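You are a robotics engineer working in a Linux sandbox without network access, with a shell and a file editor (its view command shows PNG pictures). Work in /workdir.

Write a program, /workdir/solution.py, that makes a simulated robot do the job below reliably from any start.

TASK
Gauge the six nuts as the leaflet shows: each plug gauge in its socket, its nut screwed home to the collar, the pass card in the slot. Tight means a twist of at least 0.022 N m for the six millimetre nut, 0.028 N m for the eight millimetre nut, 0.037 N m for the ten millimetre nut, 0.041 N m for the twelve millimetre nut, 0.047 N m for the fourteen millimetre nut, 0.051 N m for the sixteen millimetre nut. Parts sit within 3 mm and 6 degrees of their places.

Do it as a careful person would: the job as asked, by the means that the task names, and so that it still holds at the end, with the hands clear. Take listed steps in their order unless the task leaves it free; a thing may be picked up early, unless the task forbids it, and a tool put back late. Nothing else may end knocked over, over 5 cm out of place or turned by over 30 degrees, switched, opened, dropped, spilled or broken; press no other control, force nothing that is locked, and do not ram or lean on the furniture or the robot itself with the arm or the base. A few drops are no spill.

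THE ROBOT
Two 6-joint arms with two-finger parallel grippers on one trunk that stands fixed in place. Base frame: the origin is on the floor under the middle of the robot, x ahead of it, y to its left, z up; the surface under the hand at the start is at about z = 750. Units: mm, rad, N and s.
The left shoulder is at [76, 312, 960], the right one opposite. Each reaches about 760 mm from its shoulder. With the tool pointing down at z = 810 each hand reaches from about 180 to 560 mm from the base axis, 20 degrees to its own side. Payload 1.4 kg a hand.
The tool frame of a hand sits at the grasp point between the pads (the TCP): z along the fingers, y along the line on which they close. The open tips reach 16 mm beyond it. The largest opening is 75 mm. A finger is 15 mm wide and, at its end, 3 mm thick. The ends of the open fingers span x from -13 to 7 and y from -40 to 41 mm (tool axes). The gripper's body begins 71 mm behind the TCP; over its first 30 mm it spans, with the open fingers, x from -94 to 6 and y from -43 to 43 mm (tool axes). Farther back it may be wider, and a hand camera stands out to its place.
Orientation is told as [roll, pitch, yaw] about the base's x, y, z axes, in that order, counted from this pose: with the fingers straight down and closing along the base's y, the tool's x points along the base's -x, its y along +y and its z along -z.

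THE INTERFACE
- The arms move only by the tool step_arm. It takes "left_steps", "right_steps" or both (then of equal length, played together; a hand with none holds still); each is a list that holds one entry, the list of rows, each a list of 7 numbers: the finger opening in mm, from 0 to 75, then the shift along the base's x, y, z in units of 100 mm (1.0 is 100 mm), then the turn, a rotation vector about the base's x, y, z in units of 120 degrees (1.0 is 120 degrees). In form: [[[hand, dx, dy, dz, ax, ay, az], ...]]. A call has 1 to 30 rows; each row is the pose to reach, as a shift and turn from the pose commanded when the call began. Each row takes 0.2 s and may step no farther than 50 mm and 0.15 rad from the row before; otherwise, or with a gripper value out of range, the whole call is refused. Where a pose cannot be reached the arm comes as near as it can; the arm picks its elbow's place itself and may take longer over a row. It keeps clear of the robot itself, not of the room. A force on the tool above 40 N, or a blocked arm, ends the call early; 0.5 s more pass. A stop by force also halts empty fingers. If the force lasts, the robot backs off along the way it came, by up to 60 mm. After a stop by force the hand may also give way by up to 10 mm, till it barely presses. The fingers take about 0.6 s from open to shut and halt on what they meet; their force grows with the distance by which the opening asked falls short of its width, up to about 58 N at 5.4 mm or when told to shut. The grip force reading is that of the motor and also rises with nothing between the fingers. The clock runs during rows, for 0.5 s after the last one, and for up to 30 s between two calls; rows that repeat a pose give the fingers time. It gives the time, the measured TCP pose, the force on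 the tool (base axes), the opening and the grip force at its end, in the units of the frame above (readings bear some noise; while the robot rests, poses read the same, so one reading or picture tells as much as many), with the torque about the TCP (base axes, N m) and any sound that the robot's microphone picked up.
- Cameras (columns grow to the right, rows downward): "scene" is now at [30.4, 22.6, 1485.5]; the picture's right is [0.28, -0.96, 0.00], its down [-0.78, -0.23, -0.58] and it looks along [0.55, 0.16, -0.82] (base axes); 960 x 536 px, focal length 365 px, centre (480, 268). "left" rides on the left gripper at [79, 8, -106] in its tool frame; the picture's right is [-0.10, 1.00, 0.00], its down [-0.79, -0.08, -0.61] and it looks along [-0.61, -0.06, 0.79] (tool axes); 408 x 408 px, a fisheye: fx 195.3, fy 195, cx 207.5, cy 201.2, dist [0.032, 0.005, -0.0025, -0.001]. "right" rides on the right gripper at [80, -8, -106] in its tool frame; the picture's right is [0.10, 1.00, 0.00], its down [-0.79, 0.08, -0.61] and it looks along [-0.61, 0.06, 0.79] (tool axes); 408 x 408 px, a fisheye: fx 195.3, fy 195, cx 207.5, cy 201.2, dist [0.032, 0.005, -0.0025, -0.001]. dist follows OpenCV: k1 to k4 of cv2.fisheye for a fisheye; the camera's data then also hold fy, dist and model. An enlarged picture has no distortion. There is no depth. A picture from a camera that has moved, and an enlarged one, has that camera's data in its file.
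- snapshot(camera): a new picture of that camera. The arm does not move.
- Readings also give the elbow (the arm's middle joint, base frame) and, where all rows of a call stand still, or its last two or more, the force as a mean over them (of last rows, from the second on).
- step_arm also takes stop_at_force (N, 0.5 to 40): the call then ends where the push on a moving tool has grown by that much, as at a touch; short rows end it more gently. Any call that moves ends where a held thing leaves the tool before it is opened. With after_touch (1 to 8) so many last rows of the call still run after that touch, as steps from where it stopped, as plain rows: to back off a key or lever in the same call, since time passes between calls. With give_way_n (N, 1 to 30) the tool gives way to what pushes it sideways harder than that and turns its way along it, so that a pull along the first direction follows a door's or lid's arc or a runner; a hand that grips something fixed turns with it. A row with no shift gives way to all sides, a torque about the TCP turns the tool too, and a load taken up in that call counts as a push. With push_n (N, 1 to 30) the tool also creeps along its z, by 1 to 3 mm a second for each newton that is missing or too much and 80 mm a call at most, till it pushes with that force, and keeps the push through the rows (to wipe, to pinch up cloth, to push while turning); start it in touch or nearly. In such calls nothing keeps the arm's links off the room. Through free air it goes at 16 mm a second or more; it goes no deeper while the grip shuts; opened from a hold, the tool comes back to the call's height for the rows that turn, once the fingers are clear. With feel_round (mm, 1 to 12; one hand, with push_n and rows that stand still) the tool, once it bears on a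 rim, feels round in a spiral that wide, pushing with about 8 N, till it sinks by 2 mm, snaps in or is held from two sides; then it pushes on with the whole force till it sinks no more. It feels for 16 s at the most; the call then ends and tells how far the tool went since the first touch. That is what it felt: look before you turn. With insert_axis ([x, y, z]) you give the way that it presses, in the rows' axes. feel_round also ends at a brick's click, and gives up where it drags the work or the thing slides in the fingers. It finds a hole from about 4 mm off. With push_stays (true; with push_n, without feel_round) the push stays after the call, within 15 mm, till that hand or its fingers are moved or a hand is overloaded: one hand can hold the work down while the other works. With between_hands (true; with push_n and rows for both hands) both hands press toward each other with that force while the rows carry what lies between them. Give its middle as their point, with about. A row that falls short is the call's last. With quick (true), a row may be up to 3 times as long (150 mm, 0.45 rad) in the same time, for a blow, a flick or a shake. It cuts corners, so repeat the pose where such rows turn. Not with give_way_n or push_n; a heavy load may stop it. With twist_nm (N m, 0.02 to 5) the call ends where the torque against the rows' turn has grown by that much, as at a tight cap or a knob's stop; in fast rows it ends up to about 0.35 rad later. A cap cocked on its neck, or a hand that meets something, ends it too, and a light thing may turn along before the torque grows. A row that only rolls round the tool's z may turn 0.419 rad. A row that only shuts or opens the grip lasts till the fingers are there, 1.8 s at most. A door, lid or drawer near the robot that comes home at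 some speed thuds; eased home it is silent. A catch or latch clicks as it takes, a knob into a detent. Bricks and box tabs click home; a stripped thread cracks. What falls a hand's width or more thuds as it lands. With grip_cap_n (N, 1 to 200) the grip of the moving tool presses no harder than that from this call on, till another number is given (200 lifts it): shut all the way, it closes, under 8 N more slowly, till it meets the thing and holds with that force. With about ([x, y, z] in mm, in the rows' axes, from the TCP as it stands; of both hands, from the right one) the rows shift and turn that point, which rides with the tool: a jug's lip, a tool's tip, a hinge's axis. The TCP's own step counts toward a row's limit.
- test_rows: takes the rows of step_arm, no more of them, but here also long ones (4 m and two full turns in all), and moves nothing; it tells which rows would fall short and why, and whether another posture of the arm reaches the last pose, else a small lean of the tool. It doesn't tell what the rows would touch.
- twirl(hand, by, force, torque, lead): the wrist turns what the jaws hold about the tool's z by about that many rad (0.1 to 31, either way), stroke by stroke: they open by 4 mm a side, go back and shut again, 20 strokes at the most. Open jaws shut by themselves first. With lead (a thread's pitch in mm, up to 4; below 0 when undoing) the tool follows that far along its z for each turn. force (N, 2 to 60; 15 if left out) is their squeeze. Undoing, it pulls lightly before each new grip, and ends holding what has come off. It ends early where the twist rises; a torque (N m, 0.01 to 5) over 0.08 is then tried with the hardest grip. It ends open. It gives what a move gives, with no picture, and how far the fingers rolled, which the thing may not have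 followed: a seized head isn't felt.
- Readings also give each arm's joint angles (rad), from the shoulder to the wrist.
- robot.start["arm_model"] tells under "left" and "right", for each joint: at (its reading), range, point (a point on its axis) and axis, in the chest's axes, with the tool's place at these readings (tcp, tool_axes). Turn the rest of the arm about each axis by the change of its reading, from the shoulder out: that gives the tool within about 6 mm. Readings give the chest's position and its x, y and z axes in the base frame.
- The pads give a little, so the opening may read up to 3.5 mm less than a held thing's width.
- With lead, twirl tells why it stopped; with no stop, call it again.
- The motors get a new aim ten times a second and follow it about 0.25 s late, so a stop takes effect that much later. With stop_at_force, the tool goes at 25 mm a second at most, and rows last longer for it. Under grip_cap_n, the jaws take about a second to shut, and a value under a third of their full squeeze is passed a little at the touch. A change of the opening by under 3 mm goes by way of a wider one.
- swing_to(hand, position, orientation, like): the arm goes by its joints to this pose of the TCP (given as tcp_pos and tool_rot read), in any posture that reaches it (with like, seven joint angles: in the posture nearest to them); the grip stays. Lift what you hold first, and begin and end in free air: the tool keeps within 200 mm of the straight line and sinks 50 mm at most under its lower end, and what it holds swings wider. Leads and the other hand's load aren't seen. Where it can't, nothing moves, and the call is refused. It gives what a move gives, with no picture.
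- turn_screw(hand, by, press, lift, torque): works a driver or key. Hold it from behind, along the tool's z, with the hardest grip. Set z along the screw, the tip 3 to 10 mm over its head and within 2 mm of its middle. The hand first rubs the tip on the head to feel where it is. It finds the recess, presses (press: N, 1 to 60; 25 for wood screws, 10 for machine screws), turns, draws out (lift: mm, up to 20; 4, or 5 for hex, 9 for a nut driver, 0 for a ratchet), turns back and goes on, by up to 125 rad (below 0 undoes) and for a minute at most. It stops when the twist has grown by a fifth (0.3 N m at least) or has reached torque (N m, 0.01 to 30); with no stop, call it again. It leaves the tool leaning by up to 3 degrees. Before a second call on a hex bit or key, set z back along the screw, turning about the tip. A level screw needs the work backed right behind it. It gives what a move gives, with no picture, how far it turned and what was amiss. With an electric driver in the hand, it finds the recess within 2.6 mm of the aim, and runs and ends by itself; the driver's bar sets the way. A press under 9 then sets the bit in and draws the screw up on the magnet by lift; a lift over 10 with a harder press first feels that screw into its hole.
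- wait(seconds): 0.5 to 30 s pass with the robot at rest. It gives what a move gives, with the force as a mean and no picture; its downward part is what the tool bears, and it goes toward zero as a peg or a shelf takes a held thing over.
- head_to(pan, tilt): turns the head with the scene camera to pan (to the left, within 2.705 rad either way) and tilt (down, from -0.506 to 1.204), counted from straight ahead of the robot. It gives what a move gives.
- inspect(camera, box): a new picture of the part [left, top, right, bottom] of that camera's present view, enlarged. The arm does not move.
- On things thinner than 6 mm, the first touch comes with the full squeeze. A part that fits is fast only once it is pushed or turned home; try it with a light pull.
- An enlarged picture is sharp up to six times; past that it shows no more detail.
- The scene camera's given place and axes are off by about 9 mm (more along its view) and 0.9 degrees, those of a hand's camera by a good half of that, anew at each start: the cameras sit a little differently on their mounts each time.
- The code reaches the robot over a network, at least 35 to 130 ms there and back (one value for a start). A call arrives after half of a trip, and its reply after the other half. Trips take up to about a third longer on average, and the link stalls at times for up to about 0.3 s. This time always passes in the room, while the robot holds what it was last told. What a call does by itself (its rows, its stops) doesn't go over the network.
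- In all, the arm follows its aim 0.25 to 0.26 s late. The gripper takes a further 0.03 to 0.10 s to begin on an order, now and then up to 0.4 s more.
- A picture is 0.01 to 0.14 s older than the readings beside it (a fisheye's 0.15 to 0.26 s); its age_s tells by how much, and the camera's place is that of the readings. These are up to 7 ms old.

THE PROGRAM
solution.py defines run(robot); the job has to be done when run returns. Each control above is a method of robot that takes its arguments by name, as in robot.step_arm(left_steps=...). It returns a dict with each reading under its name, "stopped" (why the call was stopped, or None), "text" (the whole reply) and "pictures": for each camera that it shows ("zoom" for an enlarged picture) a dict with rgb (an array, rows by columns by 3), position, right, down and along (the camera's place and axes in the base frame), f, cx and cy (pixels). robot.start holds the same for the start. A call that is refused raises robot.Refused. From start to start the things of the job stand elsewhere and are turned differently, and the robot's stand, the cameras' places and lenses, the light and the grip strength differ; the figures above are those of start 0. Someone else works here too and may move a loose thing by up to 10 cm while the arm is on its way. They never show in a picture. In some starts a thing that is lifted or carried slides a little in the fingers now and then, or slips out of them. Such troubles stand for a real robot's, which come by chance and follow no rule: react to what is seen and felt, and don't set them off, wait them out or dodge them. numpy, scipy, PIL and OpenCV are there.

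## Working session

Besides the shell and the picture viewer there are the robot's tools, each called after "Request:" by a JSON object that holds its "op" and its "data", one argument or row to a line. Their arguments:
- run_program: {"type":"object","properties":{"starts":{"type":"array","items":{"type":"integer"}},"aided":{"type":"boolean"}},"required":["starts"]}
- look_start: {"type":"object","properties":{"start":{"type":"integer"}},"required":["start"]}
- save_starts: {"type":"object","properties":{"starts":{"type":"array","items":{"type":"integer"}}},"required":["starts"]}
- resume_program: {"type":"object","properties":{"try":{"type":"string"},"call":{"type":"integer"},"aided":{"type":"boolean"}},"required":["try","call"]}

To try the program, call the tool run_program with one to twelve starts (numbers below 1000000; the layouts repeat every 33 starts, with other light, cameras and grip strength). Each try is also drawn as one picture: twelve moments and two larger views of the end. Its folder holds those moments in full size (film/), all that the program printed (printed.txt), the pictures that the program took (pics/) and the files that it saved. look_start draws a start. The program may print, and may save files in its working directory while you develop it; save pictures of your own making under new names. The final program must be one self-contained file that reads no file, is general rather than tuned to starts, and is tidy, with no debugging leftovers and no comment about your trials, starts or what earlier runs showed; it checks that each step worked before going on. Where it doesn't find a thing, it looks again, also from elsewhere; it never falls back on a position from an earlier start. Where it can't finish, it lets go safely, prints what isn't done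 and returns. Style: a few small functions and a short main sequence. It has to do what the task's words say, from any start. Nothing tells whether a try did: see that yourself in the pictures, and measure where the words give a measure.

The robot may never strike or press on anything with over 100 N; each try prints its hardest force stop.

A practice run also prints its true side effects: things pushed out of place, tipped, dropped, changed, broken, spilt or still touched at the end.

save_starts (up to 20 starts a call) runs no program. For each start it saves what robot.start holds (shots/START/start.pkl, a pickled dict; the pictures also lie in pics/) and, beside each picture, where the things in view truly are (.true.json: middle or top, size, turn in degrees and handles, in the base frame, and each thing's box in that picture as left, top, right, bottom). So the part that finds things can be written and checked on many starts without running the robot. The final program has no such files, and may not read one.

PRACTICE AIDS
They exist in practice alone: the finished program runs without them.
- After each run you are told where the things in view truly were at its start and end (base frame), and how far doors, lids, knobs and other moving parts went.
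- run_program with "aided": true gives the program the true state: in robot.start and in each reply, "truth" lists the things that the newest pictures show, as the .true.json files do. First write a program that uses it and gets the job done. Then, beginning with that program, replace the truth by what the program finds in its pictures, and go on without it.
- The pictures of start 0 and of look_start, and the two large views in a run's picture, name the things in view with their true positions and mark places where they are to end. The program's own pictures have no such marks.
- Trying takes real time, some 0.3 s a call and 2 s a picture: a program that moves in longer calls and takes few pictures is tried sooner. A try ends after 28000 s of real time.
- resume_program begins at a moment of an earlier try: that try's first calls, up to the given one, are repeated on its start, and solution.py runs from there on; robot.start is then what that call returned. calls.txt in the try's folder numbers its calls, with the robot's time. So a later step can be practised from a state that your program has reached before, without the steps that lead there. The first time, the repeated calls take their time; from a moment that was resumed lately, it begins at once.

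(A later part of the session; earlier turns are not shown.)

```bash
cd /workdir; cat dev/p5_arm.py; cat dev/p2_models.py
```

```text
# ---------------------------------------------------------------- the arms

DOWN = np.diag([-1., 1, -1, 1])
LOWEST = np.array([-2.5, -1.536, .55, -1.536, -1.536, -2.059])
HIGHEST = np.array([2.5, 2.059, 3.054, 1.536, 1.536, 2.059])
USUAL = np.array([0, .5, 1.6, .4, 0, 0])
WRIST = np.array([-44, 0, -166.3])
BENCH_CENTRE = pose((450, 0, 820))
BASE_PLAY = .12 * DEG
GRIP = np.array([1., 0, 7])


def hand_pose(point, heading, lean):
    """The fingers point down, and lean out towards the heading."""
    return pose(point, (0, 0, heading)) @ pose(turn=(0, -lean, 0)) @ DOWN


def tool_of(side, joints):
    yaw, shoulder, elbow, pitch, sway, roll = joints
    return (pose((60, 300 * side, 960), (0, 0, yaw)) @ pose((20, 0, 0), (0, shoulder, 0))
            @ pose((0, 0, 264), (0, elbow - np.pi / 2, 0)) @ pose((245, 0, 60), (0, pitch - np.pi / 2, 0))
            @ pose((0, 0, -74), (sway, 0, 0)) @ spin(roll) @ DOWN @ pose(-WRIST))


def corner_angle(a, b, opposite):
    return np.arccos(np.clip((a ** 2 + b ** 2 - opposite ** 2) / (2 * a * b), -1, 1))


def joints_of(side, tool):
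    x, y, z = apply(tool, WRIST) - (60, 300 * side, 960)
    yaw = np.arctan2(y, x)
    R = spin(-yaw) @ tool @ DOWN
    pitch, sway, roll = np.arctan2(R[0, 2], R[2, 2]), -np.arcsin(R[1, 2]), np.arctan2(R[1, 0], R[1, 1])
    out, rise = np.hypot(x, y) - 20 + 74 * np.sin(pitch), z + 74 * np.cos(pitch)
    span, upper, fore = np.hypot(out, rise), 264, 252.24
    shoulder = np.arctan2(out, rise) - corner_angle(upper, span, fore)
    elbow = np.pi + np.arctan2(60, 245) - corner_angle(upper, fore, span)
    return np.array([yaw, shoulder, elbow, pitch + np.pi - shoulder - elbow, sway, roll])


def between(start, end):
    """Poses after the start, up to the end, that gather speed and lose it gently."""
    shift, swing = end[:3, 3] - start[:3, 3], as_vector(end @ inv(start))[3:]
    size = max(norm(shift) / 22, norm(swing) / .085)
    count = int(size + min(size, 1.5)) + 1
    return [pose(start[:3, 3] + shift * share, swing * share) @ pose(-start[:3, 3]) @ start
            for share in .5 - .5 * np.cos(np.pi * np.arange(1, count + 1) / count)]


class Arm:
    """An arm that learns from its camera how far the hand truly is from where the motors read it."""

    def __init__(self, robot, name):
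        self.robot, self.name, self.side = robot, name, 1 if name == "left" else -1
        self.fingers = [make_finger(1), make_finger(-1)]
        self.mount, self.opening, self.held, self.in_hand = np.eye(4), 75, None, None
        self.errors = np.zeros(21)  # joint zeros, joint gains, the base's pose, the tool's shift
        self.doubt = np.diag(np.r_[.012, .012, .02, [.04] * 3, [.01] * 6, [9] * 3, .004, .004, .01, [2] * 3] ** 2)
        self.play, self.travel, self.joints, self.parked = 0, 0, None, True
        self.take(robot.start)
        self.aim, self.goal, self.trim = self.read, self.tool, np.zeros(6)
        self.lens = View(robot.start["pictures"][name])
        self.camera = inv(self.read) @ self.lens.pose

    def take(self, reply):
        self.gap = reply[f"{self.name}_finger_gap"]
        turn = Rotation.from_euler("xyz", reply[f"{self.name}_tool_rot"]).as_rotvec()
        self.read = pose(reply[f"{self.name}_tcp_pos"], turn) @ DOWN
        self.pass_through(joints_of(self.side, self.read))
        self.update()

    def pass_through(self, joints):
        if self.joints is not None:
            self.play = np.clip(self.play - (joints - self.joints)[0], -BASE_PLAY, BASE_PLAY)
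            self.travel += norm((joints - self.joints) * (500, 500, 400, 250, 200, 100))
        self.joints = joints

    def update(self):
        self.tool = self.true_tool(self.errors)
        for finger, side in zip(self.fingers, (1, -1)):
            finger.pose = self.tool @ pose((0, side * self.gap / 2, 0))
        if self.held:
            self.held.pose = self.tool @ self.in_hand

    def true_tool(self, errors):
        joints = self.joints + errors[:6] + errors[6:12] * (self.joints - USUAL) + np.eye(6)[0] * self.play
        return BENCH_CENTRE @ nudge(errors[12:18]) @ inv(BENCH_CENTRE) @ tool_of(self.side, joints) @ pose(errors[18:])

    def joints_for(self, tool):
        """The readings at which the tool will truly be there."""
        errors = self.errors
        tool = BENCH_CENTRE @ inv(BENCH_CENTRE @ nudge(errors[12:18])) @ tool @ pose(-errors[18:])
        return USUAL + (joints_of(self.side, tool) - errors[:6] - USUAL) / (1 + errors[6:12])

    def learn(self, seen, limit):
        """Kalman update of the errors by a seen pose of the tool, unless it is too unlikely."""
        self.doubt[12:18, 12:18] += np.diag([.06] * 3 + [1.2e-4] * 3) ** 2 * (self.travel + 10)
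        noise, prior, self.travel = np.diag([.2] * 3 + [.002] * 3) ** 2, self.errors, 0
        for _ in range(3):
            misfit = [as_vector(inv(seen) @ self.true_tool(self.errors + step)) for step in np.eye(22, 21) * 1e-4]
            J = (np.array(misfit[:-1]) - misfit[-1]).T / 1e-4
            expected = J @ self.doubt @ J.T + noise
            if misfit[-1] @ inv(expected + 30 * noise) @ misfit[-1] > limit ** 2:
                return False
            gain = self.doubt @ J.T @ inv(expected)
            self.errors = prior - gain @ (misfit[-1] + J @ (prior - self.errors))
        self.doubt -= gain @ J @ self.doubt
        self.update()
        return True

    def rest(self):
        """Wait till the arm has stopped swaying."""
        for _ in range(8):
            before = self.read
            self.take(self.robot.wait(seconds=.5))
            if apart(before, self.read, 130) < .5:
                break

    def view(self, point, half):
        """An enlarged picture from the hand's camera, of so many pixels each side of the point."""
        ray = apply(inv(self.tool @ self.mount @ self.camera), point)
        angle = np.arctan2(norm(ray[:2]), ray[2])
        middle = unit(ray[:2]) * angle * (1 + .032 * angle ** 2) * self.lens.focal + self.lens.centre
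        middle = np.clip(middle, half, self.lens.size - half)
        reply = self.robot.inspect(camera=self.name, box=[*map(float, middle - half), *map(float, middle + half)])
        view = View(reply["pictures"]["zoom"])
        view.on_hand = self.mount @ inv(self.read) @ view.pose
        view.pose = self.tool @ view.on_hand
        return view

    def calibrate(self):
        """Find how the camera sits on the hand from the half open fingers."""
        for opening, turn in ((50, 0), (58, .4), (44, -.4)):
            self.go(self.tool @ spin(turn), opening=opening)
            self.rest()
            view = self.view(apply(self.tool, (-10, 0, -15)), 70)
            view.image = 255 * (view.image / 255) ** .6
            move = search(view, self.fingers, [], view.pose, (3, 3, 8, .005, .005, .005), (12, 6, 3, 2))
            view.pose = inv(move) @ view.pose
            align([view], dict.fromkeys(self.fingers), [], (3, 3, 7, .004, .004, .004))
            if min(agreement([view], finger, [])[0] for finger in self.fingers) > .7:
                self.mount = inv(self.tool) @ view.pose @ inv(view.on_hand) @ self.mount
                return
        raise Trouble(f"the {self.name} camera does not show its fingers")

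    def row(self, aim, opening):
        return [float(opening), *(aim - self.aim)[:3, 3] / 100, *as_vector(aim @ inv(self.aim))[3:] / (120 * DEG)]

    def can_follow(self, path):
        rows = [self.row(tool_of(self.side, self.joints_for(tool)), self.opening) for tool in path]
        return "short" not in self.robot.test_rows(**{f"{self.name}_steps": [rows]})["text"]

    def follow(self, path, opening=None, **options):
        """Move the tool through these true poses, one a row."""
        openings = np.broadcast_to(self.opening if opening is None else opening, len(path))
        targets = np.array([self.joints_for(tool) for tool in path])
        play, yaw = self.play, self.joints[0] + self.play
        for target in targets:
            play, yaw = np.clip(play - 3 * (target[0] - yaw), -BASE_PLAY, BASE_PLAY), target[0]
            target[0] -= play
        for first in range(0, len(path), 30):
            aims = [tool_of(self.side, target + self.trim) for target in targets[first:first + 30]]
            rows = [self.row(aim, width) for aim, width in zip(aims, openings[first:])]
            reply = self.robot.step_arm(**{f"{self.name}_steps": [rows]}, **options)
            for target in targets[first:first + 30]:
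                if abs(target[0] - targets[-1, 0]) > .01:
                    self.pass_through(target)
            self.take(reply)
            self.aim, self.goal, self.opening = aims[-1], path[-1], rows[-1][0]
            if reply["stopped"] or "out of reach" in reply["text"]:
                self.aim, self.trim = self.read, np.zeros(6)
                raise Trouble(f"the {self.name} arm fell short ({reply['stopped'] or 'out of reach'})")

    def go(self, *goals, opening=None):
        path = [self.tool]
        for goal in goals:
            path += between(path[-1], goal)
        self.follow(path[1:] + path[-1:], opening)

    def grip(self, opening, force=20):
        self.take(self.robot.step_arm(**{f"{self.name}_steps": [[[opening] + [0] * 6] * 3]}, grip_cap_n=force))
        self.opening = opening

    def hold(self, part):
        """The jaws have centred the part between them and turned its faces or corners to them."""
        self.held, self.in_hand = part, inv(self.tool) @ part.pose
        across = max((way[:3, 1] for way in ways_round(self.in_hand, 12)), key=lambda axis: axis[1])
        self.in_hand = pose(turn=np.cross(across, (0, 1, 0))) @ self.in_hand
        self.in_hand[1, 3] = 0
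        part.pivot = apply(inv(self.in_hand), GRIP)[2]

    def loaded(self):
        return self.gap > self.held.width - 2

    def check_load(self):
        if self.held and not self.loaded():
            raise Trouble(f"the {self.held.name} has slipped out")

    def steer(self, goal, share=.8):
        """Offset the next commands by a share of what the soft joints miss the goal by."""
        self.trim = np.clip(self.trim + share * (self.joints_for(goal) - self.joints), -.028, .028)

    def settle(self, goal, within):
        """Go there and correct for sag and friction."""
        for _ in range(7):
            self.go(goal)
            if apart(goal, self.tool, 60) < within:
                break
            self.steer(goal)


# ---------------------------------------------------------------- shapes of the things

TABLE = 750.0
SIZES = (6, 8, 10, 12, 14, 16)
PITCH = dict(zip(SIZES, (1.0, 1.25, 1.5, 1.75, 2.0, 2.0)))
NUT_FLATS = dict(zip(SIZES, (10, 13, 17, 19, 22, 24)))
SOCKETS = dict(zip(SIZES, [(u, v) for v in (-22, 38) for u in (-80, -25, 30)]))
SLOT = (82.2, 8)
HOLES = dict(zip(SIZES, ((28, 80), (28, -30), (28, 25), (-28, 80), (-28, -30), (-28, 25))))
CARD_HOLE = (0, -82)
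FIXTURE_TOP, SOCKET_FLOOR, HOLDER_TOP, HOLE_FLOOR, TRAY_FLOOR = 32.0, 7.0, 26.0, 6.0, 3.0
HEX_LENGTH, COLLAR_TOP = 60.0, 68.0


class Body:
    """Edges (point, direction, radius of rounding) to look for, and convex solids that hide and block."""
    pivot = 0  # the height about which it tilts

    def __init__(self, name, edges, solids, width=0, ways=6, skin=.15, size=0):
        self.name, self.size, self.edges = name, size, np.vstack(edges)
        self.pose, self.origin, self.trail = None, None, []
        self.skin = skin  # edges that lie no deeper than this in its own solids are in sight
        self.width, self.ways = width, ways  # across the faces to grip, and how many such faces there are
        self.planes = [np.unique(ConvexHull(s).equations.round(4), axis=0) for s in solids]
        self.corners = np.vstack(solids)
        self.length = self.corners[:, 2].max()

    def middle(self):
        return apply(self.pose, (0, 0, self.length / 2))

    def toppled(self):
        return self.pose[2, 2] < np.cos(25 * DEG)

    def lose(self):
        self.trail.append(self.middle())
        self.pose, self.pivot = None, 0

    def outline(self, eye):
        point, along, radius = self.edges[:, :3], self.edges[:, 3:6], self.edges[:, 6:]
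        bulge = radius * unit(np.cross(along, apply(inv(self.pose), eye) - point))
        sharp = bulge[:, 2] > -2.5  # the underside of a rounded rim fades into its shadow
        return (point + bulge)[sharp], along[sharp]


def ngon(radius, z, count=12, at=(0, 0)):
    angle = np.arange(count) * 2 * np.pi / count
    return np.c_[at[0] + radius * np.cos(angle), at[1] + radius * np.sin(angle), np.full(count, z)]


def hexagon(flats, z, at=(0, 0)):
    return ngon(flats / 3 ** .5, z, 6, at)


def rectangle(width, length, z, at=(0, 0)):
    return np.array([(at[0] + u * width / 2, at[1] + v * length / 2, z)
                     for u, v in ((-1, -1), (1, -1), (1, 1), (-1, 1))])


def lines(starts, ends, count, trim=.15, radius=0):
    starts, ends = np.array(starts, float), np.array(ends, float)
    share = np.linspace(trim, 1 - trim, count)[:, None, None]
    points = (starts + share * (ends - starts)).reshape(-1, 3)
    return np.c_[points, np.tile(unit(ends - starts), (count, 1)), np.full(len(points), radius)]


def loop(corners, count, trim=.15, radius=0):
    return lines(corners, np.roll(corners, -1, 0), count, trim, radius)


def circle(radius, z, count=20, at=(0, 0)):
    points = ngon(radius, z, count, at)
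    return np.c_[points, unit(np.cross((0, 0, 1), points - (*at, z))), np.zeros(count)]


def barrel(radius, low, high, count):
    return np.vstack([lines([(0, 0, low)], [(0, 0, high)], count, .2, r) for r in (radius, -radius)])


def prism(base, height):
    return np.vstack([base, base + (0, 0, height)])


def make_fixture():
    z = FIXTURE_TOP
    edges = [loop(rectangle(219.2, 129.2, z), 30, .03), loop(rectangle(38, 7.5, z, SLOT), 4, .25)]
    for size, (u, v) in SOCKETS.items():
        edges += [loop(hexagon(size + 8.45, z, (u, v)), 3, .25), loop(rectangle(30, 13, z, (u, v - 23.9)), 5)]
    return Body("fixture", edges, [prism(rectangle(220, 130, 0), z)])


def hole_radius(size):
    return (size + 5) / 3 ** .5 + 1.5


def make_holder():
    z = HOLDER_TOP
    edges = [loop(rectangle(109.4, 219.4, z), 40, .03)]
    edges += [circle(hole_radius(size), z, 16, at) for size, at in HOLES.items()]
    return Body("holder", edges, [prism(rectangle(110, 220, 0), z)])


def make_tray():
    rim = 7.5
    centres = rectangle(106.4, 166.4, 9.6)
    arcs = [centre + np.roll(ngon(13, 0, 16), 8 - 4 * k, 0)[:5] for k, centre in enumerate(centres)]
    edges = [lines(arc[:-1], arc[1:], 2, .25, rim) for arc in arcs]
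    edges.append(lines([arc[-1] for arc in arcs], [arc[0] for arc in arcs[1:] + arcs[:1]], 40, .02, rim))
    rings = np.array([rectangle(width, width + 60, z) for width, z in ((104, 3), (124, 16), (145, 16), (145, 3))])
    walls = [rings[:, [k - 1, k]].reshape(-1, 3) for k in range(4)]
    return Body("tray", edges, [prism(rectangle(120, 180, 0), TRAY_FLOOR), *walls], skin=20)


def gauge_length(size):
    return COLLAR_TOP + 2 + 5 * PITCH[size]


def make_gauge(size):
    flats, top = size + 5, gauge_length(size)
    hexed, collar, wide, thread = HEX_LENGTH, COLLAR_TOP, size / 2 + 1.7, size / 2 - .23
    tip = .48 * PITCH[size]
    edges = [lines(hexagon(flats, 0), hexagon(flats, hexed), 14, .05), loop(hexagon(flats, .5), 4, .25),
             barrel(wide, hexed, collar, 5), barrel(thread, collar, top - tip, 4),
             circle(wide, hexed), circle(wide, collar), circle(thread - tip, top)]
    solids = [prism(hexagon(flats, 0), hexed), prism(ngon(wide, hexed), collar - hexed),
              np.vstack([ngon(thread, collar), ngon(thread, top - tip), ngon(thread - tip, top)])]
    return Body(f"M{size} gauge", edges, solids, flats, size=size)


def make_nut(size):
    flats, length = NUT_FLATS[size], 3 * size
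    cut = .06 * flats
    face = flats / 2 - .23
    edges = [lines(hexagon(flats, cut), hexagon(flats, length - cut), 12, .08),
             circle(face, 0, 30), circle(face, length, 30), circle(size * .51, length, 24)]
    solid = np.vstack([ngon(face, 0), hexagon(flats, cut), hexagon(flats, length - cut), ngon(face, length)])
    return Body(f"M{size} nut", edges, [solid], flats, size=size)


def make_card():
    foot, top = rectangle(34, 4, 0), rectangle(34, 4, 62)
    return Body("pass card", [lines(foot, top, 14, .05), loop(foot, 8), loop(top, 8)], [np.vstack([foot, top])], 4, 2)


def make_wall(width, length, place):
    wall = Body("wall", [np.zeros((0, 7))], [prism(rectangle(width, length, 0), 240)])
    wall.pose = place
    return wall


def make_finger(side):
    """One finger in the tool's frame, with the hand shut."""
    flip = (1, side, 1)
    starts = np.array([(-2.8, .1, 17.6), (-17, 0, 2.8), (5.9, 3.7, 10), (6.2, 7.5, -11.9), (5, .2, 16.2)]) * flip
    ends = np.array([(-17, 0, 2.8), (-52.8, 2.4, -37.2), (6.2, 7.5, -11.9), (6.8, 25.2, -55.7), (5, 3, 17.4)]) * flip
    edges = [lines([a], [b], count, .1) for a, b, count in zip(starts, ends, (5, 14, 10, 12, 4))]
    tip, waist, root = (np.array([(x, y, z) for x in (back, 6.5) for y in (0, thick)]) * flip
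                        for back, thick, z in ((-1, 3, 16), (-29, 7.5, -12), (-83, 31, -71)))
    return Body("finger", edges, [np.vstack([tip, waist]), np.vstack([waist, root])], skin=20)
```

```bash
cd /workdir/dev; ls; cat pack.py; cat hooks.py; sed -n 1,60p h_rec2.py; cat /tmp/w/y2.py; cat /tmp/w/y3.py; sed -n 1145,1183p core.py; sed -n 1221,1275p core.py
```

```text
__pycache__
arm0.py
build.sh
core.py
dev.py
dims.pkl
dims.py
dims2.py
ed.py
fing0.py
fing1.py
fix0.py
fix6.pkl
fix6.py
fric0.py
fric1.py
g.pkl
h_drop.py
h_rec.py
h_rec2.py
hooks.py
kin0.py
kin1.py
kin2.py
mont.py
ortho0.py
p1_geom.py
p2_models.py
p3_vision.py
p3b_fallen.py
p4_survey.py
p5_arm.py
p6_plan.py
p7_work.py
p7b_raise.py
p8_nuts.py
p9_main.py
pack.py
t_cal.py
t_card.py
t_lay.py
t_mc.py
t_pic.py
t_plan.py
t_rest.py
t_sur.py
t_wide.py
tools.py
util.py
vis0.py
vm.py
"""Packs core and the logging hooks into one self-contained development solution."""
import sys
out=['import sys, types','SOURCES = {}']
extra=sys.argv[1:]
for m in ('core','mont','tools','dev','hooks',*extra):
    s=open(f'/workdir/dev/{m}.py').read().replace("sys.path.insert(0,'/workdir/dev')","pass")
    out.append(f'SOURCES[{m!r}] = {s!r}')
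out.append('''for name, source in SOURCES.items():
    module = sys.modules[name] = types.ModuleType(name)
    exec(compile(source, name, "exec"), module.__dict__)
import core, hooks
hooks.PICS[0] = False
run = hooks.session(%s)
'''%(f'sys.modules[{extra[-1]!r}].main' if extra else 'core.run'))
open('/workdir/solution.py','w').write('\n'.join(out))
"""Development logging: wraps functions of core."""
from dev import *
import traceback, functools
DBG=open('dbg.txt','w'); RB=[None]; PICS=[True]; ARMS=[]
def say(*a):
    print(RB[0].n,*a,file=DBG,flush=True)
def f1(v): return '['+' '.join('%.1f'%x for x in v)+']'
def miss(a,goal):
    v=as_vector(a.tool@inv(goal)); return f1(np.r_[(a.tool-goal)[:3,3],v[3:]/DEG])
def tname(part):
    n=part.name
    if 'gauge' in n: return NAMES[int(n[1:].split()[0])]+' plug'
    if 'nut' in n: return WORDS[int(n[1:].split()[0])]+' milli'
    return 'pass card' if 'card' in n else n
def tru(part):
    for t in getattr(RB[0],'truth',[]):
        if t['name'].startswith(tname(part)) or (' ' not in part.name or 'card' in part.name) and tname(part) in t['name']: return f"true {t['centre']} yaw {t['yaw']} tilt {t.get('tilt')}"
    return ''
def hook(owner,name):
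    def deco(f):
        orig=getattr(owner,name)
        @functools.wraps(orig)
        def g(*a,**k): return f(orig,*a,**k)
        setattr(owner,name,g)
    return deco
@hook(core,'sight')
def _(o,arm,bench,base,point,*a,**k):
    before=arm.tool; ih=arm.in_hand
    try: V=o(arm,bench,base,point,*a,**k)
    except Trouble as e: say('  sight FAILED',e); raise
    others=bench.things+arm.fingers
    say('  sight',arm.name[0],base and base.name,f1(vec(inv(before)@arm.tool)),base and 'q%.2f n%d'%agreement(V,base,others))
    if PICS[0]:
        for i,v in enumerate(V): show(RB[0],v,[t for t in bench.things if t.pose is not None]+arm.fingers,others,'ab'[i])
    return V
@hook(core,'refit')
def _(o,views,part,*a,**k):
    before=part.pose; q=o(views,part,*a,**k)
    say('    refit',part.name,'q%.2f'%q,f1(vec(up(-part.pivot)@inv(before)@part.pose@up(part.pivot))),'at',f1(apply(part.pose,(0,0,part.length/2))),tru(part)); return q
@hook(core.Arm,'settle')
def _(o,arm,goal,within,*a,**k):
    n=RB[0].n; r=o(arm,goal,within,*a,**k); say('  settle',RB[0].n-n,miss(arm,goal),'trim',f1(arm.trim*1e3)); return r
@hook(core.Arm,'grip')
def _(o,arm,*a,**k):
    b=arm.tool; o(arm,*a,**k); say('  grip',a,'gap',arm.gap,miss(arm,b))
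@hook(core.Arm,'take')
def _(o,arm,reply):
    arm.reply=reply; o(arm,reply)
    L=[l for l in reply['text'].split('\n') if not l.startswith(('t:','left_','right_','chest','head','left joints','right joints'))] if reply is not RB[0].start else []
    if L or reply.get('stopped'): say('  TEXT',reply.get('stopped'),L)
@hook(core,'rise')
def _(o,arm,h,*a,**k):
    g=up(h)@arm.tool; o(arm,h,*a,**k); say('  rise',round(h),miss(arm,g),'gap',arm.gap)
@hook(core,'lower')
def _(o,arm,goal,*a,**k):
    n=RB[0].n; r=o(arm,goal,*a,**k); say('  lower',RB[0].n-n,miss(arm,goal),'lag',f1((arm.aim-arm.read)[:3,3])); return r
@hook(core,'choose_grip')
def _(o,arms,part,*a,**k):
    n=RB[0].n; r=o(arms,part,*a,**k); g=r[1]
    say('PLAN',part.name,r[0].name,'lean %.0f'%(np.arccos(-g[2,2])/DEG),'h %.0f'%apply(g,GRIP)[2],'calls',RB[0].n-n,'t',r[0].reply['t'],'target up %.1f'%r[2][2,2],'down %.2f'%-(part.pose@g)[2,2]); return r
@hook(core,'persist')
def _(o,arms,bench,step,parts):
    ARMS[:]=arms; checkpoint(RB[0],parts[0].name.replace(' ','')[:5],(bench,arms)); return o(arms,bench,step,parts)
def where(part): return None if part.pose is None else f1(part.middle())+' tilt %.0f'%(np.arccos(np.clip(part.pose[2,2],-1,1))/DEG)
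@hook(core,'seek')
def _(o,view,part,near,*a):
    t0=time.process_time(); q=o(view,part,near,*a); say('  SEEK',part.name,f1(near),'q%.2f'%q,where(part),tru(part),'%.0fs'%(time.process_time()-t0))
    show(RB[0],view,[part],a[0],'seek'); return q
@hook(core,'refit_fallen')
def _(o,views,head,part,others,bases):
    before=part.pose; q=o(views,head,part,others,bases); say('    REFIT_FALLEN',part.name,'q%.2f'%q,f1(vec(inv(before)@part.pose)),where(part),tru(part))
    show(RB[0],views[1],[part],others,'fal'); return q
@hook(core,'put_down')
def _(o,arm,bench,place,*a):
    part=arm.held; o(arm,bench,place,*a); say('PUT_DOWN',part.name,'wanted',f1(apply(place,(0,0,part.length/2))),where(part),tru(part))
def session(main):
    def run(robot):
        rb=RB[0]=Log(robot); t0=time.time()
        try: main(rb)
        except Exception as e: say(traceback.format_exc()); print('EXC',rb.n,repr(e))
        finally: rb.save(); print('calls',rb.n,'real',round(time.time()-t0))
    return run
class Replay:
    """Feeds the logged replies of a run again."""
    Refused=Exception
    def __init__(s,run,start,first=0): s.log=loadlog(run,start); s.start=s.log[0][2]; s.n=0; s.first=first
    def __getattr__(s,n):
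        def f(**k):
            s.n+=1; name,_,r=s.log[s.n-s.first]
            assert name==n,(s.n,name,n)
            if r.get('truth'): s.truth=r['truth']
            return r
        if n=='truth': return []
        return f
@hook(core,'stroke')
def _(o,arm,nut,arc,careful):
    gaps=[]; f=arm.follow
    def g(*a,**k): f(*a,**k); gaps.append((arm.gap,miss(arm,a[0][-1]),arm.reply[arm.name+'_torque'][2]))
    arm.follow=g
    try: r=o(arm,nut,arc,careful)
    finally: del arm.follow
    say('  stroke',int(careful),'start',gaps[0][1],'end',gaps[-1][1],[x[0] for x in gaps[1:]],[x[2] for x in gaps[1:]],r); return r
for name in ('thread_left','is_caught'):
    @hook(core,name)
    def _(o,*a,name=name,**k):
        r=o(*a,**k); say(' ',name.upper(),round(float(r),2)); return r
def slot(tag):
    k=0
    while True:
        try: os.mkdir(f'/tmp/slot_{tag}_{k}'); return k
        except FileExistsError: k+=1
@hook(core,'withdraw')
def _(o,arm):
    if arm.name=='right':
        say('WITHDRAW',[(t['name'][:9],t['centre'],t['yaw'],t.get('tilt')) for t in getattr(RB[0],'truth',[])])
    o(arm)
def _print(*a): print(RB[0].n,*a); say(*a)
core.print=_print
@hook(core.Bench,'review')
def _(o,b,held):
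    o(b,held); checkpoint(RB[0],'review%d'%RB[0].n,(b,ARMS)) if ARMS else 0
    for t in b.things: say('   review',t.name,'FALLEN' if t in b.fallen else '',where(t),tru(t))

globals().update({k:v for k,v in vars(core).items() if callable(v) and k!='print'})
"""Practice harness: the whole flow without the screwing home; a gauge and two nuts are let fall."""
import hooks
from hooks import *
from h_rec import start_only
def main(rb):
    R=np.random.default_rng(int(abs(rb.start['left_tcp_pos'][0]*100+rb.start['right_tcp_pos'][1]*1000))+SEED)
    bench,arms=Bench(rb),[Arm(rb,'left'),Arm(rb,'right')]
    doomed=[bench.gauges[int(R.choice(SIZES))]]+[bench.nuts[int(s)] for s in R.choice(SIZES,2,replace=False)]
    pick=core.pick
    def pick2(arm,bench,part,grip):
        pick(arm,bench,part,grip)
        if part not in doomed: return
        doomed.remove(part)
        high=up(-R.uniform(0,40))@aloft(arm,arm.tool); arm.go(high)
        if R.uniform()<.25:
            far=aloft(arm,arm.tool); far[:2,3]+=R.uniform(.2,.7)*(bench.socket(bench.gauges[part.size])-far)[:2,3]
            if reach_margin(arm,far)>.08: high=far
        for _ in range(30):
            a=R.uniform(0,7); size=R.uniform(.05,.25) if part in bench.holes else R.uniform(.25,.5)
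            top=pose(high[:3,3]+np.r_[R.normal(size=2)*4,0],size*np.r_[np.cos(a),np.sin(a),0])@pose(-high[:3,3])@high
            if reach_margin(arm,top)>.08: break
        arm.go(top); arm.grip(open_width(part)); arm.rest()
        part.lose(); arm.held=None
        raise Trouble('DROPPED '+part.name)
    core.pick=pick2
    set_up(arms,bench); take_bearings(arms,bench,bench.fixture)
    for step,parts in ((seat_gauge,[bench.gauges[s] for s in GAUGE_ORDER]),(start_only,[bench.nuts[s] for s in NUT_ORDER])):
        parts=[p for p in parts if step is seat_gauge or bench.gauges[p.size] in bench.fitted]
        while parts:
            try: done=core.persist(arms,bench,step,parts); parts.remove(done); say('done',done.name)
            except Trouble as e:
                print(rb.n,'STOP',e); parts.pop(0); stand_down(arms,bench)
    stand_down(arms,bench)
    print('missing',[p.name for p in bench.parts[1:] if p not in bench.fitted])
SEED=1
import re,glob,numpy as np,collections
R=collections.defaultdict(list)
for d in sorted(glob.glob('/workdir/runs/020_*')):
    tight=0
    for l in open(d+'/dbg.txt'):
        if 'stroke' in l: tight=l.strip().endswith('True')
        m=re.search(r'refit M(\d+) gauge.*true .* yaw (\S+)',l)
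        if m and tight: R[int(m[1])].append(int((float(m[2])+90+30)%60-30)); tight=0
for k in sorted(R): print(k,R[k])
from dd import *
import re
def hd(r,side):
    T=pose(r[side+'_tcp_pos'],Rotation.from_euler('xyz',r[side+'_tool_rot']).as_rotvec())@DOWN; return np.arctan2(T[1,1],T[0,1])/DEG,T[:3,3]
for d in sorted(glob.glob('/workdir/runs/027_*')):
    st=int(d.split('start')[1]); log=loadlog(27,st); L=open(d+'/dbg.txt').read().split('\n')
    for i,l in enumerate(L):
        if 'grip (0, 6.0)' in l:
            n=int(l.split()[0]); side=[k for k in log[n][1] if 'steps' in k][0][:-6]
            a,b,c,e=(log[n+k][2] for k in (-1,0,1,2)); rows=log[n+1][1][side+'_steps'][0]
            g=[x for x in L[i:i+8] if 'refit' in x]; size=g[0].split()[2]
            ch=[float(re.search(r'\[(.*?)\]',x)[1].split()[5]) for x in g[:2]]
            cmd=rows[-1][6]*120; turn=wrap((hd(c,side)[0]-hd(b,side)[0])*DEG)/DEG
            print(st,n,side[0],size,'cmd %.1f turn %.1f'%(cmd,turn),'gap',b[side+'_finger_gap'],c[side+'_finger_gap'],'shift',(hd(c,side)[1]-hd(a,side)[1]).round(1),'gauge %.1f nut %.1f'%(ch[0]+cmd/2,ch[1]+cmd/2))

# ---------------------------------------------------------------- seeing from the hand

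IN_HAND = (.5, .7, 1, .004, .012, .002)
SLID = (2, .7, 8, .004, .02, .002)
IN_SOCKET = (.3, .3, .5, .012, .012, .08)
ON_STUD = (.15, .15, 1, 0, 0, .1)
ALONG_STUD = (.2, .2, 1.2, 0, 0, .3)
TURNED = (1.5, 1.5, 0, 0, 0, .3)
SHIFTED = (1.5, 1.5, 1.5, .005, .005, .005)
EDGE_ON = (0, 3, 3, .015, .01, .015)


def refit(views, part, others, spread, wider=None):
    """Fit the part to the views; also seek it within the wider spread. Returns how well it fits."""
    before = part.pose
    align(views, {part: spread}, others, reaches=(5, 3, 2))
    quality, found = agreement(views, part, others)[0], part.pose
    if wider and quality < .93:
        part.pose = before
        part.pose = search(views[-1], [part], others, before @ up(part.pivot), wider) @ before
        align(views, {part: np.minimum(wider, np.multiply(spread, 3))}, others, reaches=(5, 3, 2))
        rival = agreement(views, part, others)[0]
        if rival > quality + .045 + .008 * apart(before @ up(part.pivot), part.pose @ up(part.pivot), 0):
            return rival
    part.pose = found
    return quality


def refit_from(starts, views, part, others, spread, wider=None):
    """Fit the part from each of these poses, and keep the best. Returns how well it fits."""
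    fits = []
    for start in starts:
        part.pose = start
        fits.append((refit(views, part, others, spread, wider), part.pose))
    quality, part.pose = max(fits, key=lambda fit: fit[0])
    return quality


        if quality > .9 or quality > .75 and sum(apart(seen, other) < 1.5 for _, other in trials) > 1:
            break
    return seen, quality


def sight(arm, bench, base, point):
    """Correct the arm by two pictures of the base around the point, check its load, and return the pictures."""
    arm.rest()
    views, others = [arm.view(point - (0, 0, 45), 105), arm.view(point, 60)], bench.things + arm.fingers
    if base and agreement(views, base, others)[1] > 25:
        seen, quality = locate(views, bench, base, others, arm.tool)
        if quality < .6 or not arm.learn(seen, np.inf if base is bench.fixture else 6):
            raise Trouble(f"the {base.name} is not where it was")
    for view in views:
        view.pose = arm.tool @ view.on_hand
    if arm.held:
        if refit(views, arm.held, others, IN_HAND, SLID) < .5:
            raise Trouble(f"the {arm.held.name} is not in the hand")
        arm.in_hand = inv(arm.tool) @ arm.held.pose
    return views


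# ---------------------------------------------------------------- moving things

def resting(arm):
    return hand_pose((190, 480 * arm.side, 1000), 0, 0)


def gateway(arm):
    return hand_pose((300, 300 * arm.side, 1000), 0, .3)


def travel(arm, goal, opening=None):
    """Pass over everything to a place above the goal."""
    arm.go(gateway(arm) if arm.parked else aloft(arm, arm.tool), aloft(arm, goal), opening=opening)
    arm.parked = False
    arm.check_load()


def park(*arms):
    for arm in arms:
        if not arm.parked:
            arm.go(aloft(arm, arm.tool), gateway(arm), resting(arm))
            arm.parked = True


def rise(arm, height):
    """Go straight up, in steps that are steered."""
    start = arm.tool
    for step in np.minimum(np.arange(9, height + 45, 9), height):
        arm.go(up(step) @ start)
        arm.steer(up(step) @ start, .6)
        if arm.tool[2, 3] - start[2, 3] > height - 2:
            break
```

```bash
cd /workdir; ls runs/035_start350 | head; cat runs/035_start350/printed.txt; tail -3 runs/035_start350/calls.txt; ls runs | cut -d_ -f1 | sort | uniq -c | tail -12; df -h /workdir | tail -1; cat /tmp/w/dd.py | head -40
```

```text
calls.txt
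film
film.png
pics
printed.txt
solution.py
Mishap: the left arm fell short (stopped in row 9 (left hand): the held thing left the tool; the commanded pose is now the measured one)
Mishap: the left arm fell short (stopped in row 2 (left hand): the held thing left the tool; the commanded pose is now the measured one)
All six nuts are gauged.
1641 2694.7 s step_arm
1642 2701.4 s step_arm
1643 2703.4 s step_arm
     11 024
     11 025
      6 026
     12 027
     12 028
     12 029
     12 030
     12 031
     12 032
     12 033
     12 034
     12 035
/dev/vda        252G   39G   43G  48% /
import sys; sys.path.insert(0,'/workdir/dev')
from dev import *
class RB: pass
STARTS=[297,298,299,300,302,303,306,307,310,313,314,329]
def load(st,k):
    b,A,out=restore(RB(),32,f'drop{k}',st); return b,A,out
def bgr(v): return np.uint8(v.image[...,::-1].clip(0,255))
def crop(v,P,half=130,size=420):
    c=v.pixels(np.array(P,float)); s=v.focal/norm(v.pose[:3,3]-P)*half
    M=np.array([[size/2/s,0,size/2-c[0]*size/2/s],[0,size/2/s,size/2-c[1]*size/2/s]]); return cv2.warpAffine(bgr(v),M,(size,size))
if __name__=='__main__':
    H,T=[],[]
    for st in STARTS:
        b,A,out=load(st,1)
        for L,v,base in ((H,out['views'][0],b.holder),(T,out['views'][1],b.tray)):
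            im=crop(v,base.pose[:3,3]+(0,0,30)); cv2.putText(im,str(st),(2,14),0,.5,(0,255,255),1); L.append(im)
    mont(H,'/workdir/pics/a.png',4); mont(T,'/workdir/pics/b.png',4)
```

```bash
cd /workdir/dev; cat dev.py | head -70; cd /tmp/w; python3 y2.py; grep -n "grip (0, 6.0)" -B14 -A10 /workdir/runs/027_*/dbg.txt | head -80 | cut -c1-220
```

```text
import sys,os,copy; sys.path.insert(0,'/workdir/dev')
from tools import *
class Log:
    def __init__(s,robot): s.robot=robot; s.log=[('start',{},robot.start)]; s.start=robot.start; s.Refused=robot.Refused; s.n=0; s.truth=[]
    def __getattr__(s,n):
        def f(**k):
            s.n+=1
            r=getattr(s.robot,n)(**k); s.log.append((n,k,{a:b for a,b in r.items() if a!='pictures' or n in('inspect','snapshot')})); s.last=r
            if r.get('truth'): s.truth=r['truth']
            return r
        return f
    def save(s): pickle.dump(s.log,open('log.pkl','wb'))
class P(pickle.Pickler):
    def persistent_id(s,o): return "robot" if type(o).__name__ in ("Log","Replay") else None
def checkpoint(rb,name,state):
    P(open(f'ck_{name}.pkl','wb')).dump((rb.n,state)); open('ck.txt','a').write(f'{name} {rb.n}; ')
def restore(rb,run,name,start=None):
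    u=pickle.Unpickler(open(rundir(run,start)+f'/ck_{name}.pkl','rb')); u.persistent_load=lambda k:rb
    rb.n,state=u.load(); return state
def show(rb,view,bodies,others,tag=''):
    im=draw(view,bodies,others,1.5,True); cv2.putText(im,f'{rb.n} {tag}',(2,14),0,.5,(0,255,255),1); cv2.imwrite(f'v{rb.n:04d}{tag}.jpg',im)
def truth(rb,word):
    for t in rb.truth:
        if word in t['name']: return t
def fix(rb,b,arm,anchors,point,wide=False,loose={},half=45):
    point=np.array(point,float); others=b.things+arm.fingers; before=arm.tool; was={k:k.pose for k in loose}
    V=[arm.view(point-(0,0,45),105)]
    if not wide: V.append(arm.view(point,half))
    if wide: V[0].pose=inv(search(V[0],anchors,others,V[0].pose,[8,8,8,.05,.05,.05]))@V[0].pose
    align(V,dict.fromkeys(anchors),others,(6,6,6,.04,.04,.04))
    arm.learn(V[0].pose@inv(V[0].on_hand))
    was={k:k.pose for k in loose}
    if loose: align(V[-1:],loose,others)
    print(rb.n,'fix',vec(inv(before)@arm.tool),[round(float(agreement(V,a,others)[0]),2) for a in [anchors[0],*loose]],*[vec(inv(was[k])@k.pose) for k in loose])
    if arm.held in loose: arm.in_hand=inv(arm.tool)@arm.held.pose
    for i,v in enumerate(V): show(rb,v,anchors+list(loose)+arm.fingers,others,'ab'[i])
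    return V
def rep(rb,arm,tag,goal):
    L=[l for l in arm.reply['text'].split('\n') if not l.startswith(('t:','left_','right_','chest','head','left joints','right joints'))]
    print(rb.n,tag,'miss',vec(pose(-goal[:3,3])@arm.tool@inv(goal)@pose(goal[:3,3])),'F',arm.force,'Mz',arm.reply[arm.name+'_torque'][2],'gap',arm.gap,arm.reply['stopped'] or '',L or '')
6 [-5, -7, -7, -7, -6, -7, -3, -8, -7, -5, -7, -6]
8 [-5, -7, -7, -6, -7, -7, -5, -6, -5, -5, -7, -4]
10 [-6, -6, -6, -6, -5, -5, -5, -5, -5, -5, -6, -5]
12 [-5, -5, -5, -5, -5, -5, -5, -5, -5, -5, -5, -3]
14 [-5, -5, -5, -5, -4, -5, -4, -5, -5, -4, -5, -5]
16 [-4, -4, -4, -4, -4, -4, -4, -4, -2, -4, -4, -4]
/workdir/runs/027_start23/dbg.txt-221-530   stroke 1 start [-1.3 1.0 0.9 -0.4 -0.0 0.3] end [-1.1 -0.3 0.5 -0.3 0.5 1.5] [18.9, 20.4] [0.14, 0.24] True
/workdir/runs/027_start23/dbg.txt-222-531   grip (33.04,) gap 33.7 [0.9 -0.0 -1.4 0.3 -0.2 -0.8]
/workdir/runs/027_start23/dbg.txt-223-534   sight r fixture [-0.1 -0.2 -0.1 -0.1 0.0 -0.1] q0.99 n178
/workdir/runs/027_start23/dbg.txt-224-534     refit M12 gauge q0.85 [0.0 -0.0 -0.0 0.1 0.1 -0.3] at [519.9 -15.3 796.5] 
/workdir/runs/027_start23/dbg.txt-225-534     refit M12 nut q0.83 [0.4 -0.0 -0.2 0.0 -0.0 -46.0] at [520.2 -15.2 843.2] 
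/workdir/runs/027_start23/dbg.txt-226-534   THREAD_LEFT 0.11
/workdir/runs/027_start23/dbg.txt-227-536   grip (0, 12) gap 18.9 [-0.2 -0.4 -1.6 0.0 0.4 0.3]
/workdir/runs/027_start23/dbg.txt-228-537   stroke 1 start [0.1 1.5 -0.4 -0.0 -0.0 0.2] end [-0.9 0.2 -1.9 -0.3 0.3 1.7] [20.0] [0.26] True
/workdir/runs/027_start23/dbg.txt-229-538   grip (33.04,) gap 32.9 [-0.8 -0.5 -1.9 0.2 0.3 -1.0]
/workdir/runs/027_start23/dbg.txt-230-541   sight r fixture [0.5 -0.2 0.1 0.0 0.0 0.0] q0.99 n179
/workdir/runs/027_start23/dbg.txt-231-541     refit M12 gauge q0.84 [0.0 0.0 -0.0 -0.1 0.0 -0.0] at [519.9 -15.3 796.5] 
/workdir/runs/027_start23/dbg.txt-232-541     refit M12 nut q0.81 [0.0 -0.0 0.1 -0.0 -0.0 7.2] at [519.9 -15.3 843.3] 
/workdir/runs/027_start23/dbg.txt-233-541   THREAD_LEFT 0.23
/workdir/runs/027_start23/dbg.txt-234-543   settle 2 [0.1 0.5 0.1 0.1 -0.0 0.2] trim [3.5 3.2 3.5 -3.0 0.8 -2.4]
/workdir/runs/027_start23/dbg.txt:235:544   grip (0, 6.0) gap 19.2 [-2.2 -0.8 -2.6 -0.1 0.6 0.3]
/workdir/runs/027_start23/dbg.txt-236-546   grip (33.04,) gap 32.9 [0.9 0.2 0.0 0.3 -0.1 0.3]
/workdir/runs/027_start23/dbg.txt-237-549   sight r fixture [-0.0 -0.5 -0.2 0.1 0.0 0.0] q1.00 n181
/workdir/runs/027_start23/dbg.txt-238-549     refit M12 gauge q0.90 [-0.0 0.0 -0.1 0.0 0.0 -1.4] at [519.9 -15.3 796.4] 
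/workdir/runs/027_start23/dbg.txt-239-549     refit M12 nut q0.91 [0.1 -0.1 -0.1 -0.0 0.0 2.3] at [520.0 -15.3 843.2] 
/workdir/runs/027_start23/dbg.txt-240-549   THREAD_LEFT 0.18
/workdir/runs/027_start23/dbg.txt-241-555   settle 6 [0.3 0.2 -0.0 0.1 -0.1 -0.1] trim [6.3 -2.1 3.2 -8.8 -3.3 -6.7]
/workdir/runs/027_start23/dbg.txt:242:556   grip (0, 6.0) gap 18.9 [-0.3 0.0 1.1 -0.1 0.2 0.0]
/workdir/runs/027_start23/dbg.txt-243-558   grip (33.04,) gap 32.9 [0.1 -0.1 0.2 -0.0 0.0 -0.1]
/workdir/runs/027_start23/dbg.txt-244-561   sight r fixture [-0.1 -0.2 0.2 0.0 -0.0 0.0] q0.99 n188
/workdir/runs/027_start23/dbg.txt-245-561     refit M12 gauge q0.88 [0.2 -0.0 0.0 -0.0 0.1 1.2] at [520.2 -15.4 796.4] 
/workdir/runs/027_start23/dbg.txt-246-561     refit M12 nut q0.94 [0.1 0.0 0.1 0.0 0.0 1.2] at [520.3 -15.4 843.3] 
/workdir/runs/027_start23/dbg.txt-247-561   THREAD_LEFT 0.23
/workdir/runs/027_start23/dbg.txt-248-564   rise 25 [0.2 0.5 0.3 0.0 -0.0 -0.0] gap 32.9
/workdir/runs/027_start23/dbg.txt-249-565 PLAN M14 nut right lean 24 h 25 calls 1 t 798.6
/workdir/runs/027_start23/dbg.txt-250-569   sight r tray [-1.0 -0.5 -1.1 -0.1 0.4 0.0] q0.96 n274
/workdir/runs/027_start23/dbg.txt-251-569     refit M14 nut q0.85 [0.4 -0.3 0.0 0.0 0.0 -0.7] at [469.1 -325.0 774.0] 
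/workdir/runs/027_start23/dbg.txt-252-571   settle 2 [0.7 0.1 0.4 -0.0 -0.4 0.2] trim [7.6 4.9 0.8 -9.2 -4.6 -8.5]
--
/workdir/runs/027_start23/dbg.txt-340-725   stroke 1 start [-0.3 -0.1 0.5 0.2 0.1 0.1] end [-2.8 -0.7 0.1 0.1 0.8 2.1] [21.8, 21.8, 22.9, 24.8] [0.13, 0.1, 0.33, 0.27] True
/workdir/runs/027_start23/dbg.txt-341-726   grip (36.519999999999996,) gap 37.0 [1.1 0.2 -1.0 -0.1 -0.2 -1.3]
/workdir/runs/027_start23/dbg.txt-342-729   sight r fixture [0.1 0.4 -0.4 -0.0 -0.0 -0.1] q0.97 n250
/workdir/runs/027_start23/dbg.txt-343-729     refit M14 gauge q0.97 [0.0 -0.0 -0.1 -0.0 -0.0 -0.3] at [520.3 -70.2 796.9] 
/workdir/runs/027_start23/dbg.txt-344-729     refit M14 nut q0.88 [0.5 -0.0 -0.4 -0.0 -0.0 24.8] at [520.7 -70.1 846.0] 
/workdir/runs/027_start23/dbg.txt-345-729   THREAD_LEFT 0.08
/workdir/runs/027_start23/dbg.txt-346-731   grip (0, 12) gap 21.8 [-1.3 0.7 -0.5 0.2 0.5 0.2]
/workdir/runs/027_start23/dbg.txt-347-733   stroke 1 start [0.2 -0.1 -3.9 -0.3 0.2 0.3] end [-2.5 -0.7 -4.1 -0.1 0.6 2.1] [22.6, 23.7] [0.28, 0.26] True
/workdir/runs/027_start23/dbg.txt-348-734   grip (36.519999999999996,) gap 36.6 [0.7 1.5 1.6 0.6 0.1 -1.3]
/workdir/runs/027_start23/dbg.txt-349-737   sight r fixture [0.1 0.3 0.2 -0.0 0.0 -0.0] q0.99 n239
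/workdir/runs/027_start23/dbg.txt-350-737     refit M14 gauge q0.90 [0.0 -0.0 0.0 -0.1 -0.0 -0.7] at [520.4 -70.2 796.9] 
/workdir/runs/027_start23/dbg.txt-351-737     refit M14 nut q0.90 [0.1 -0.1 0.2 0.0 -0.0 11.3] at [520.4 -70.1 846.2] 
/workdir/runs/027_start23/dbg.txt-352-737   THREAD_LEFT 0.26
/workdir/runs/027_start23/dbg.txt-353-740   settle 3 [-1.0 0.5 -0.2 -0.1 0.3 0.2] trim [4.6 -3.1 -5.5 1.7 -2.1 -2.4]
/workdir/runs/027_start23/dbg.txt:354:741   grip (0, 6.0) gap 21.8 [1.0 0.7 4.4 0.4 -0.7 -0.1]
/workdir/runs/027_start23/dbg.txt-355-743   grip (36.519999999999996,) gap 37.0 [0.0 -0.2 -0.2 0.1 0.1 0.0]
/workdir/runs/027_start23/dbg.txt-356-746   sight r fixture [-0.1 -0.6 -0.4 0.1 -0.0 0.0] q1.00 n266
/workdir/runs/027_start23/dbg.txt-357-746     refit M14 gauge q0.83 [-0.1 0.1 -0.1 -0.2 -0.0 1.3] at [520.3 -69.9 796.9] 
/workdir/runs/027_start23/dbg.txt-358-746     refit M14 nut q0.91 [0.1 -0.2 -0.1 0.0 -0.0 2.5] at [520.5 -69.7 846.1] 
/workdir/runs/027_start23/dbg.txt-359-746   THREAD_LEFT 0.19
/workdir/runs/027_start23/dbg.txt-360-749   rise 25 [0.5 0.7 -0.3 0.0 0.0 0.1] gap 37.0
/workdir/runs/027_start23/dbg.txt-361-750 PLAN M16 nut right lean 24 h 29 calls 1 t 1119.6
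/workdir/runs/027_start23/dbg.txt-362-754   sight r tray [-0.3 0.2 0.6 0.1 0.1 0.0] q0.98 n212
/workdir/runs/027_start23/dbg.txt-363-754     refit M16 nut q0.85 [0.2 -0.0 0.0 0.0 0.0 -0.7] at [526.7 -328.6 777.0] 
/workdir/runs/027_start23/dbg.txt-364-756   settle 2 [0.4 1.4 -0.3 -0.1 -0.2 0.2] trim [4.1 4.4 -4.4 3.6 -4.1 -1.4]
--
/workdir/runs/027_start23/dbg.txt-452-907   stroke 1 start [-0.8 0.4 -0.7 -0.0 0.2 0.0] end [-1.9 -0.4 -1.8 0.1 0.6 1.8] [24.1, 24.1, 25.5] [0.11, 0.11, 0.29] True
/workdir/runs/027_start23/dbg.txt-453-908   grip (38.839999999999996,) gap 38.5 [1.0 0.3 0.3 0.1 -0.3 -1.3]
/workdir/runs/027_start23/dbg.txt-454-911   sight r fixture [0.3 0.2 -0.3 -0.1 -0.0 -0.1] q0.99 n242
/workdir/runs/027_start23/dbg.txt-455-911     refit M16 gauge q0.99 [0.0 0.0 -0.1 -0.0 -0.0 -0.2] at [520.5 -125.1 797.1] 
/workdir/runs/027_start23/dbg.txt-456-911     refit M16 nut q0.90 [0.1 -0.1 -0.2 -0.0 -0.0 10.0] at [520.3 -125.1 849.2] 
/workdir/runs/027_start23/dbg.txt-457-911   THREAD_LEFT 0.13
/workdir/runs/027_start23/dbg.txt-458-913   grip (0, 12) gap 24.1 [-0.9 0.4 1.0 0.2 0.1 0.2]
/workdir/runs/027_start23/dbg.txt-459-915   stroke 1 start [-1.1 -0.7 -5.1 -0.0 0.6 0.2] end [-3.1 0.0 -4.0 0.0 0.6 1.8] [24.8, 25.9] [0.31, 0.29] True
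/workdir/runs/027_start23/dbg.txt-460-916   grip (38.839999999999996,) gap 38.9 [0.8 0.6 1.4 0.2 0.0 -0.7]
/workdir/runs/027_start23/dbg.txt-461-919   sight r fixture [-0.1 0.1 0.0 -0.0 -0.0 -0.0] q0.99 n230
/workdir/runs/027_start23/dbg.txt-462-919     refit M16 gauge q0.98 [0.0 0.0 -0.0 -0.0 0.0 -0.1] at [520.5 -125.1 797.1] 
/workdir/runs/027_start23/dbg.txt-463-919     refit M16 nut q0.84 [0.1 -0.0 0.1 -0.0 0.0 11.2] at [520.3 -125.1 849.3] 
/workdir/runs/027_start23/dbg.txt-464-919   THREAD_LEFT 0.19
/workdir/runs/027_start23/dbg.txt-465-926   settle 7 [0.3 0.4 0.3 -0.1 0.1 -0.1] trim [4.5 14.1 -17.0 7.7 -3.8 2.3]
/workdir/runs/027_start23/dbg.txt:466:927   grip (0, 6.0) gap 24.1 [-0.4 0.2 -1.4 0.1 -0.0 0.2]
/workdir/runs/027_start23/dbg.txt-467-929   grip (38.839999999999996,) gap 38.9 [-0.2 -0.9 -0.1 -0.3 0.1 -0.2]
/workdir/runs/027_start23/dbg.txt-468-932   sight r fixture [-0.0 -0.7 0.1 0.1 -0.0 0.1] q0.98 n255
/workdir/runs/027_start23/dbg.txt-469-932     refit M16 gauge q0.90 [-0.0 -0.1 -0.1 -0.0 -0.0 1.1] at [520.5 -125.1 797.0] 
/workdir/runs/027_start23/dbg.txt-470-932     refit M16 nut q0.82 [0.1 -0.1 -0.0 0.0 -0.0 2.0] at [520.3 -125.2 849.2] 
/workdir/runs/027_start23/dbg.txt-471-932   THREAD_LEFT 0.15
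/workdir/runs/027_start23/dbg.txt-472-936   rise 25 [0.1 0.9 -0.1 0.1 0.0 0.1] gap 38.9
```

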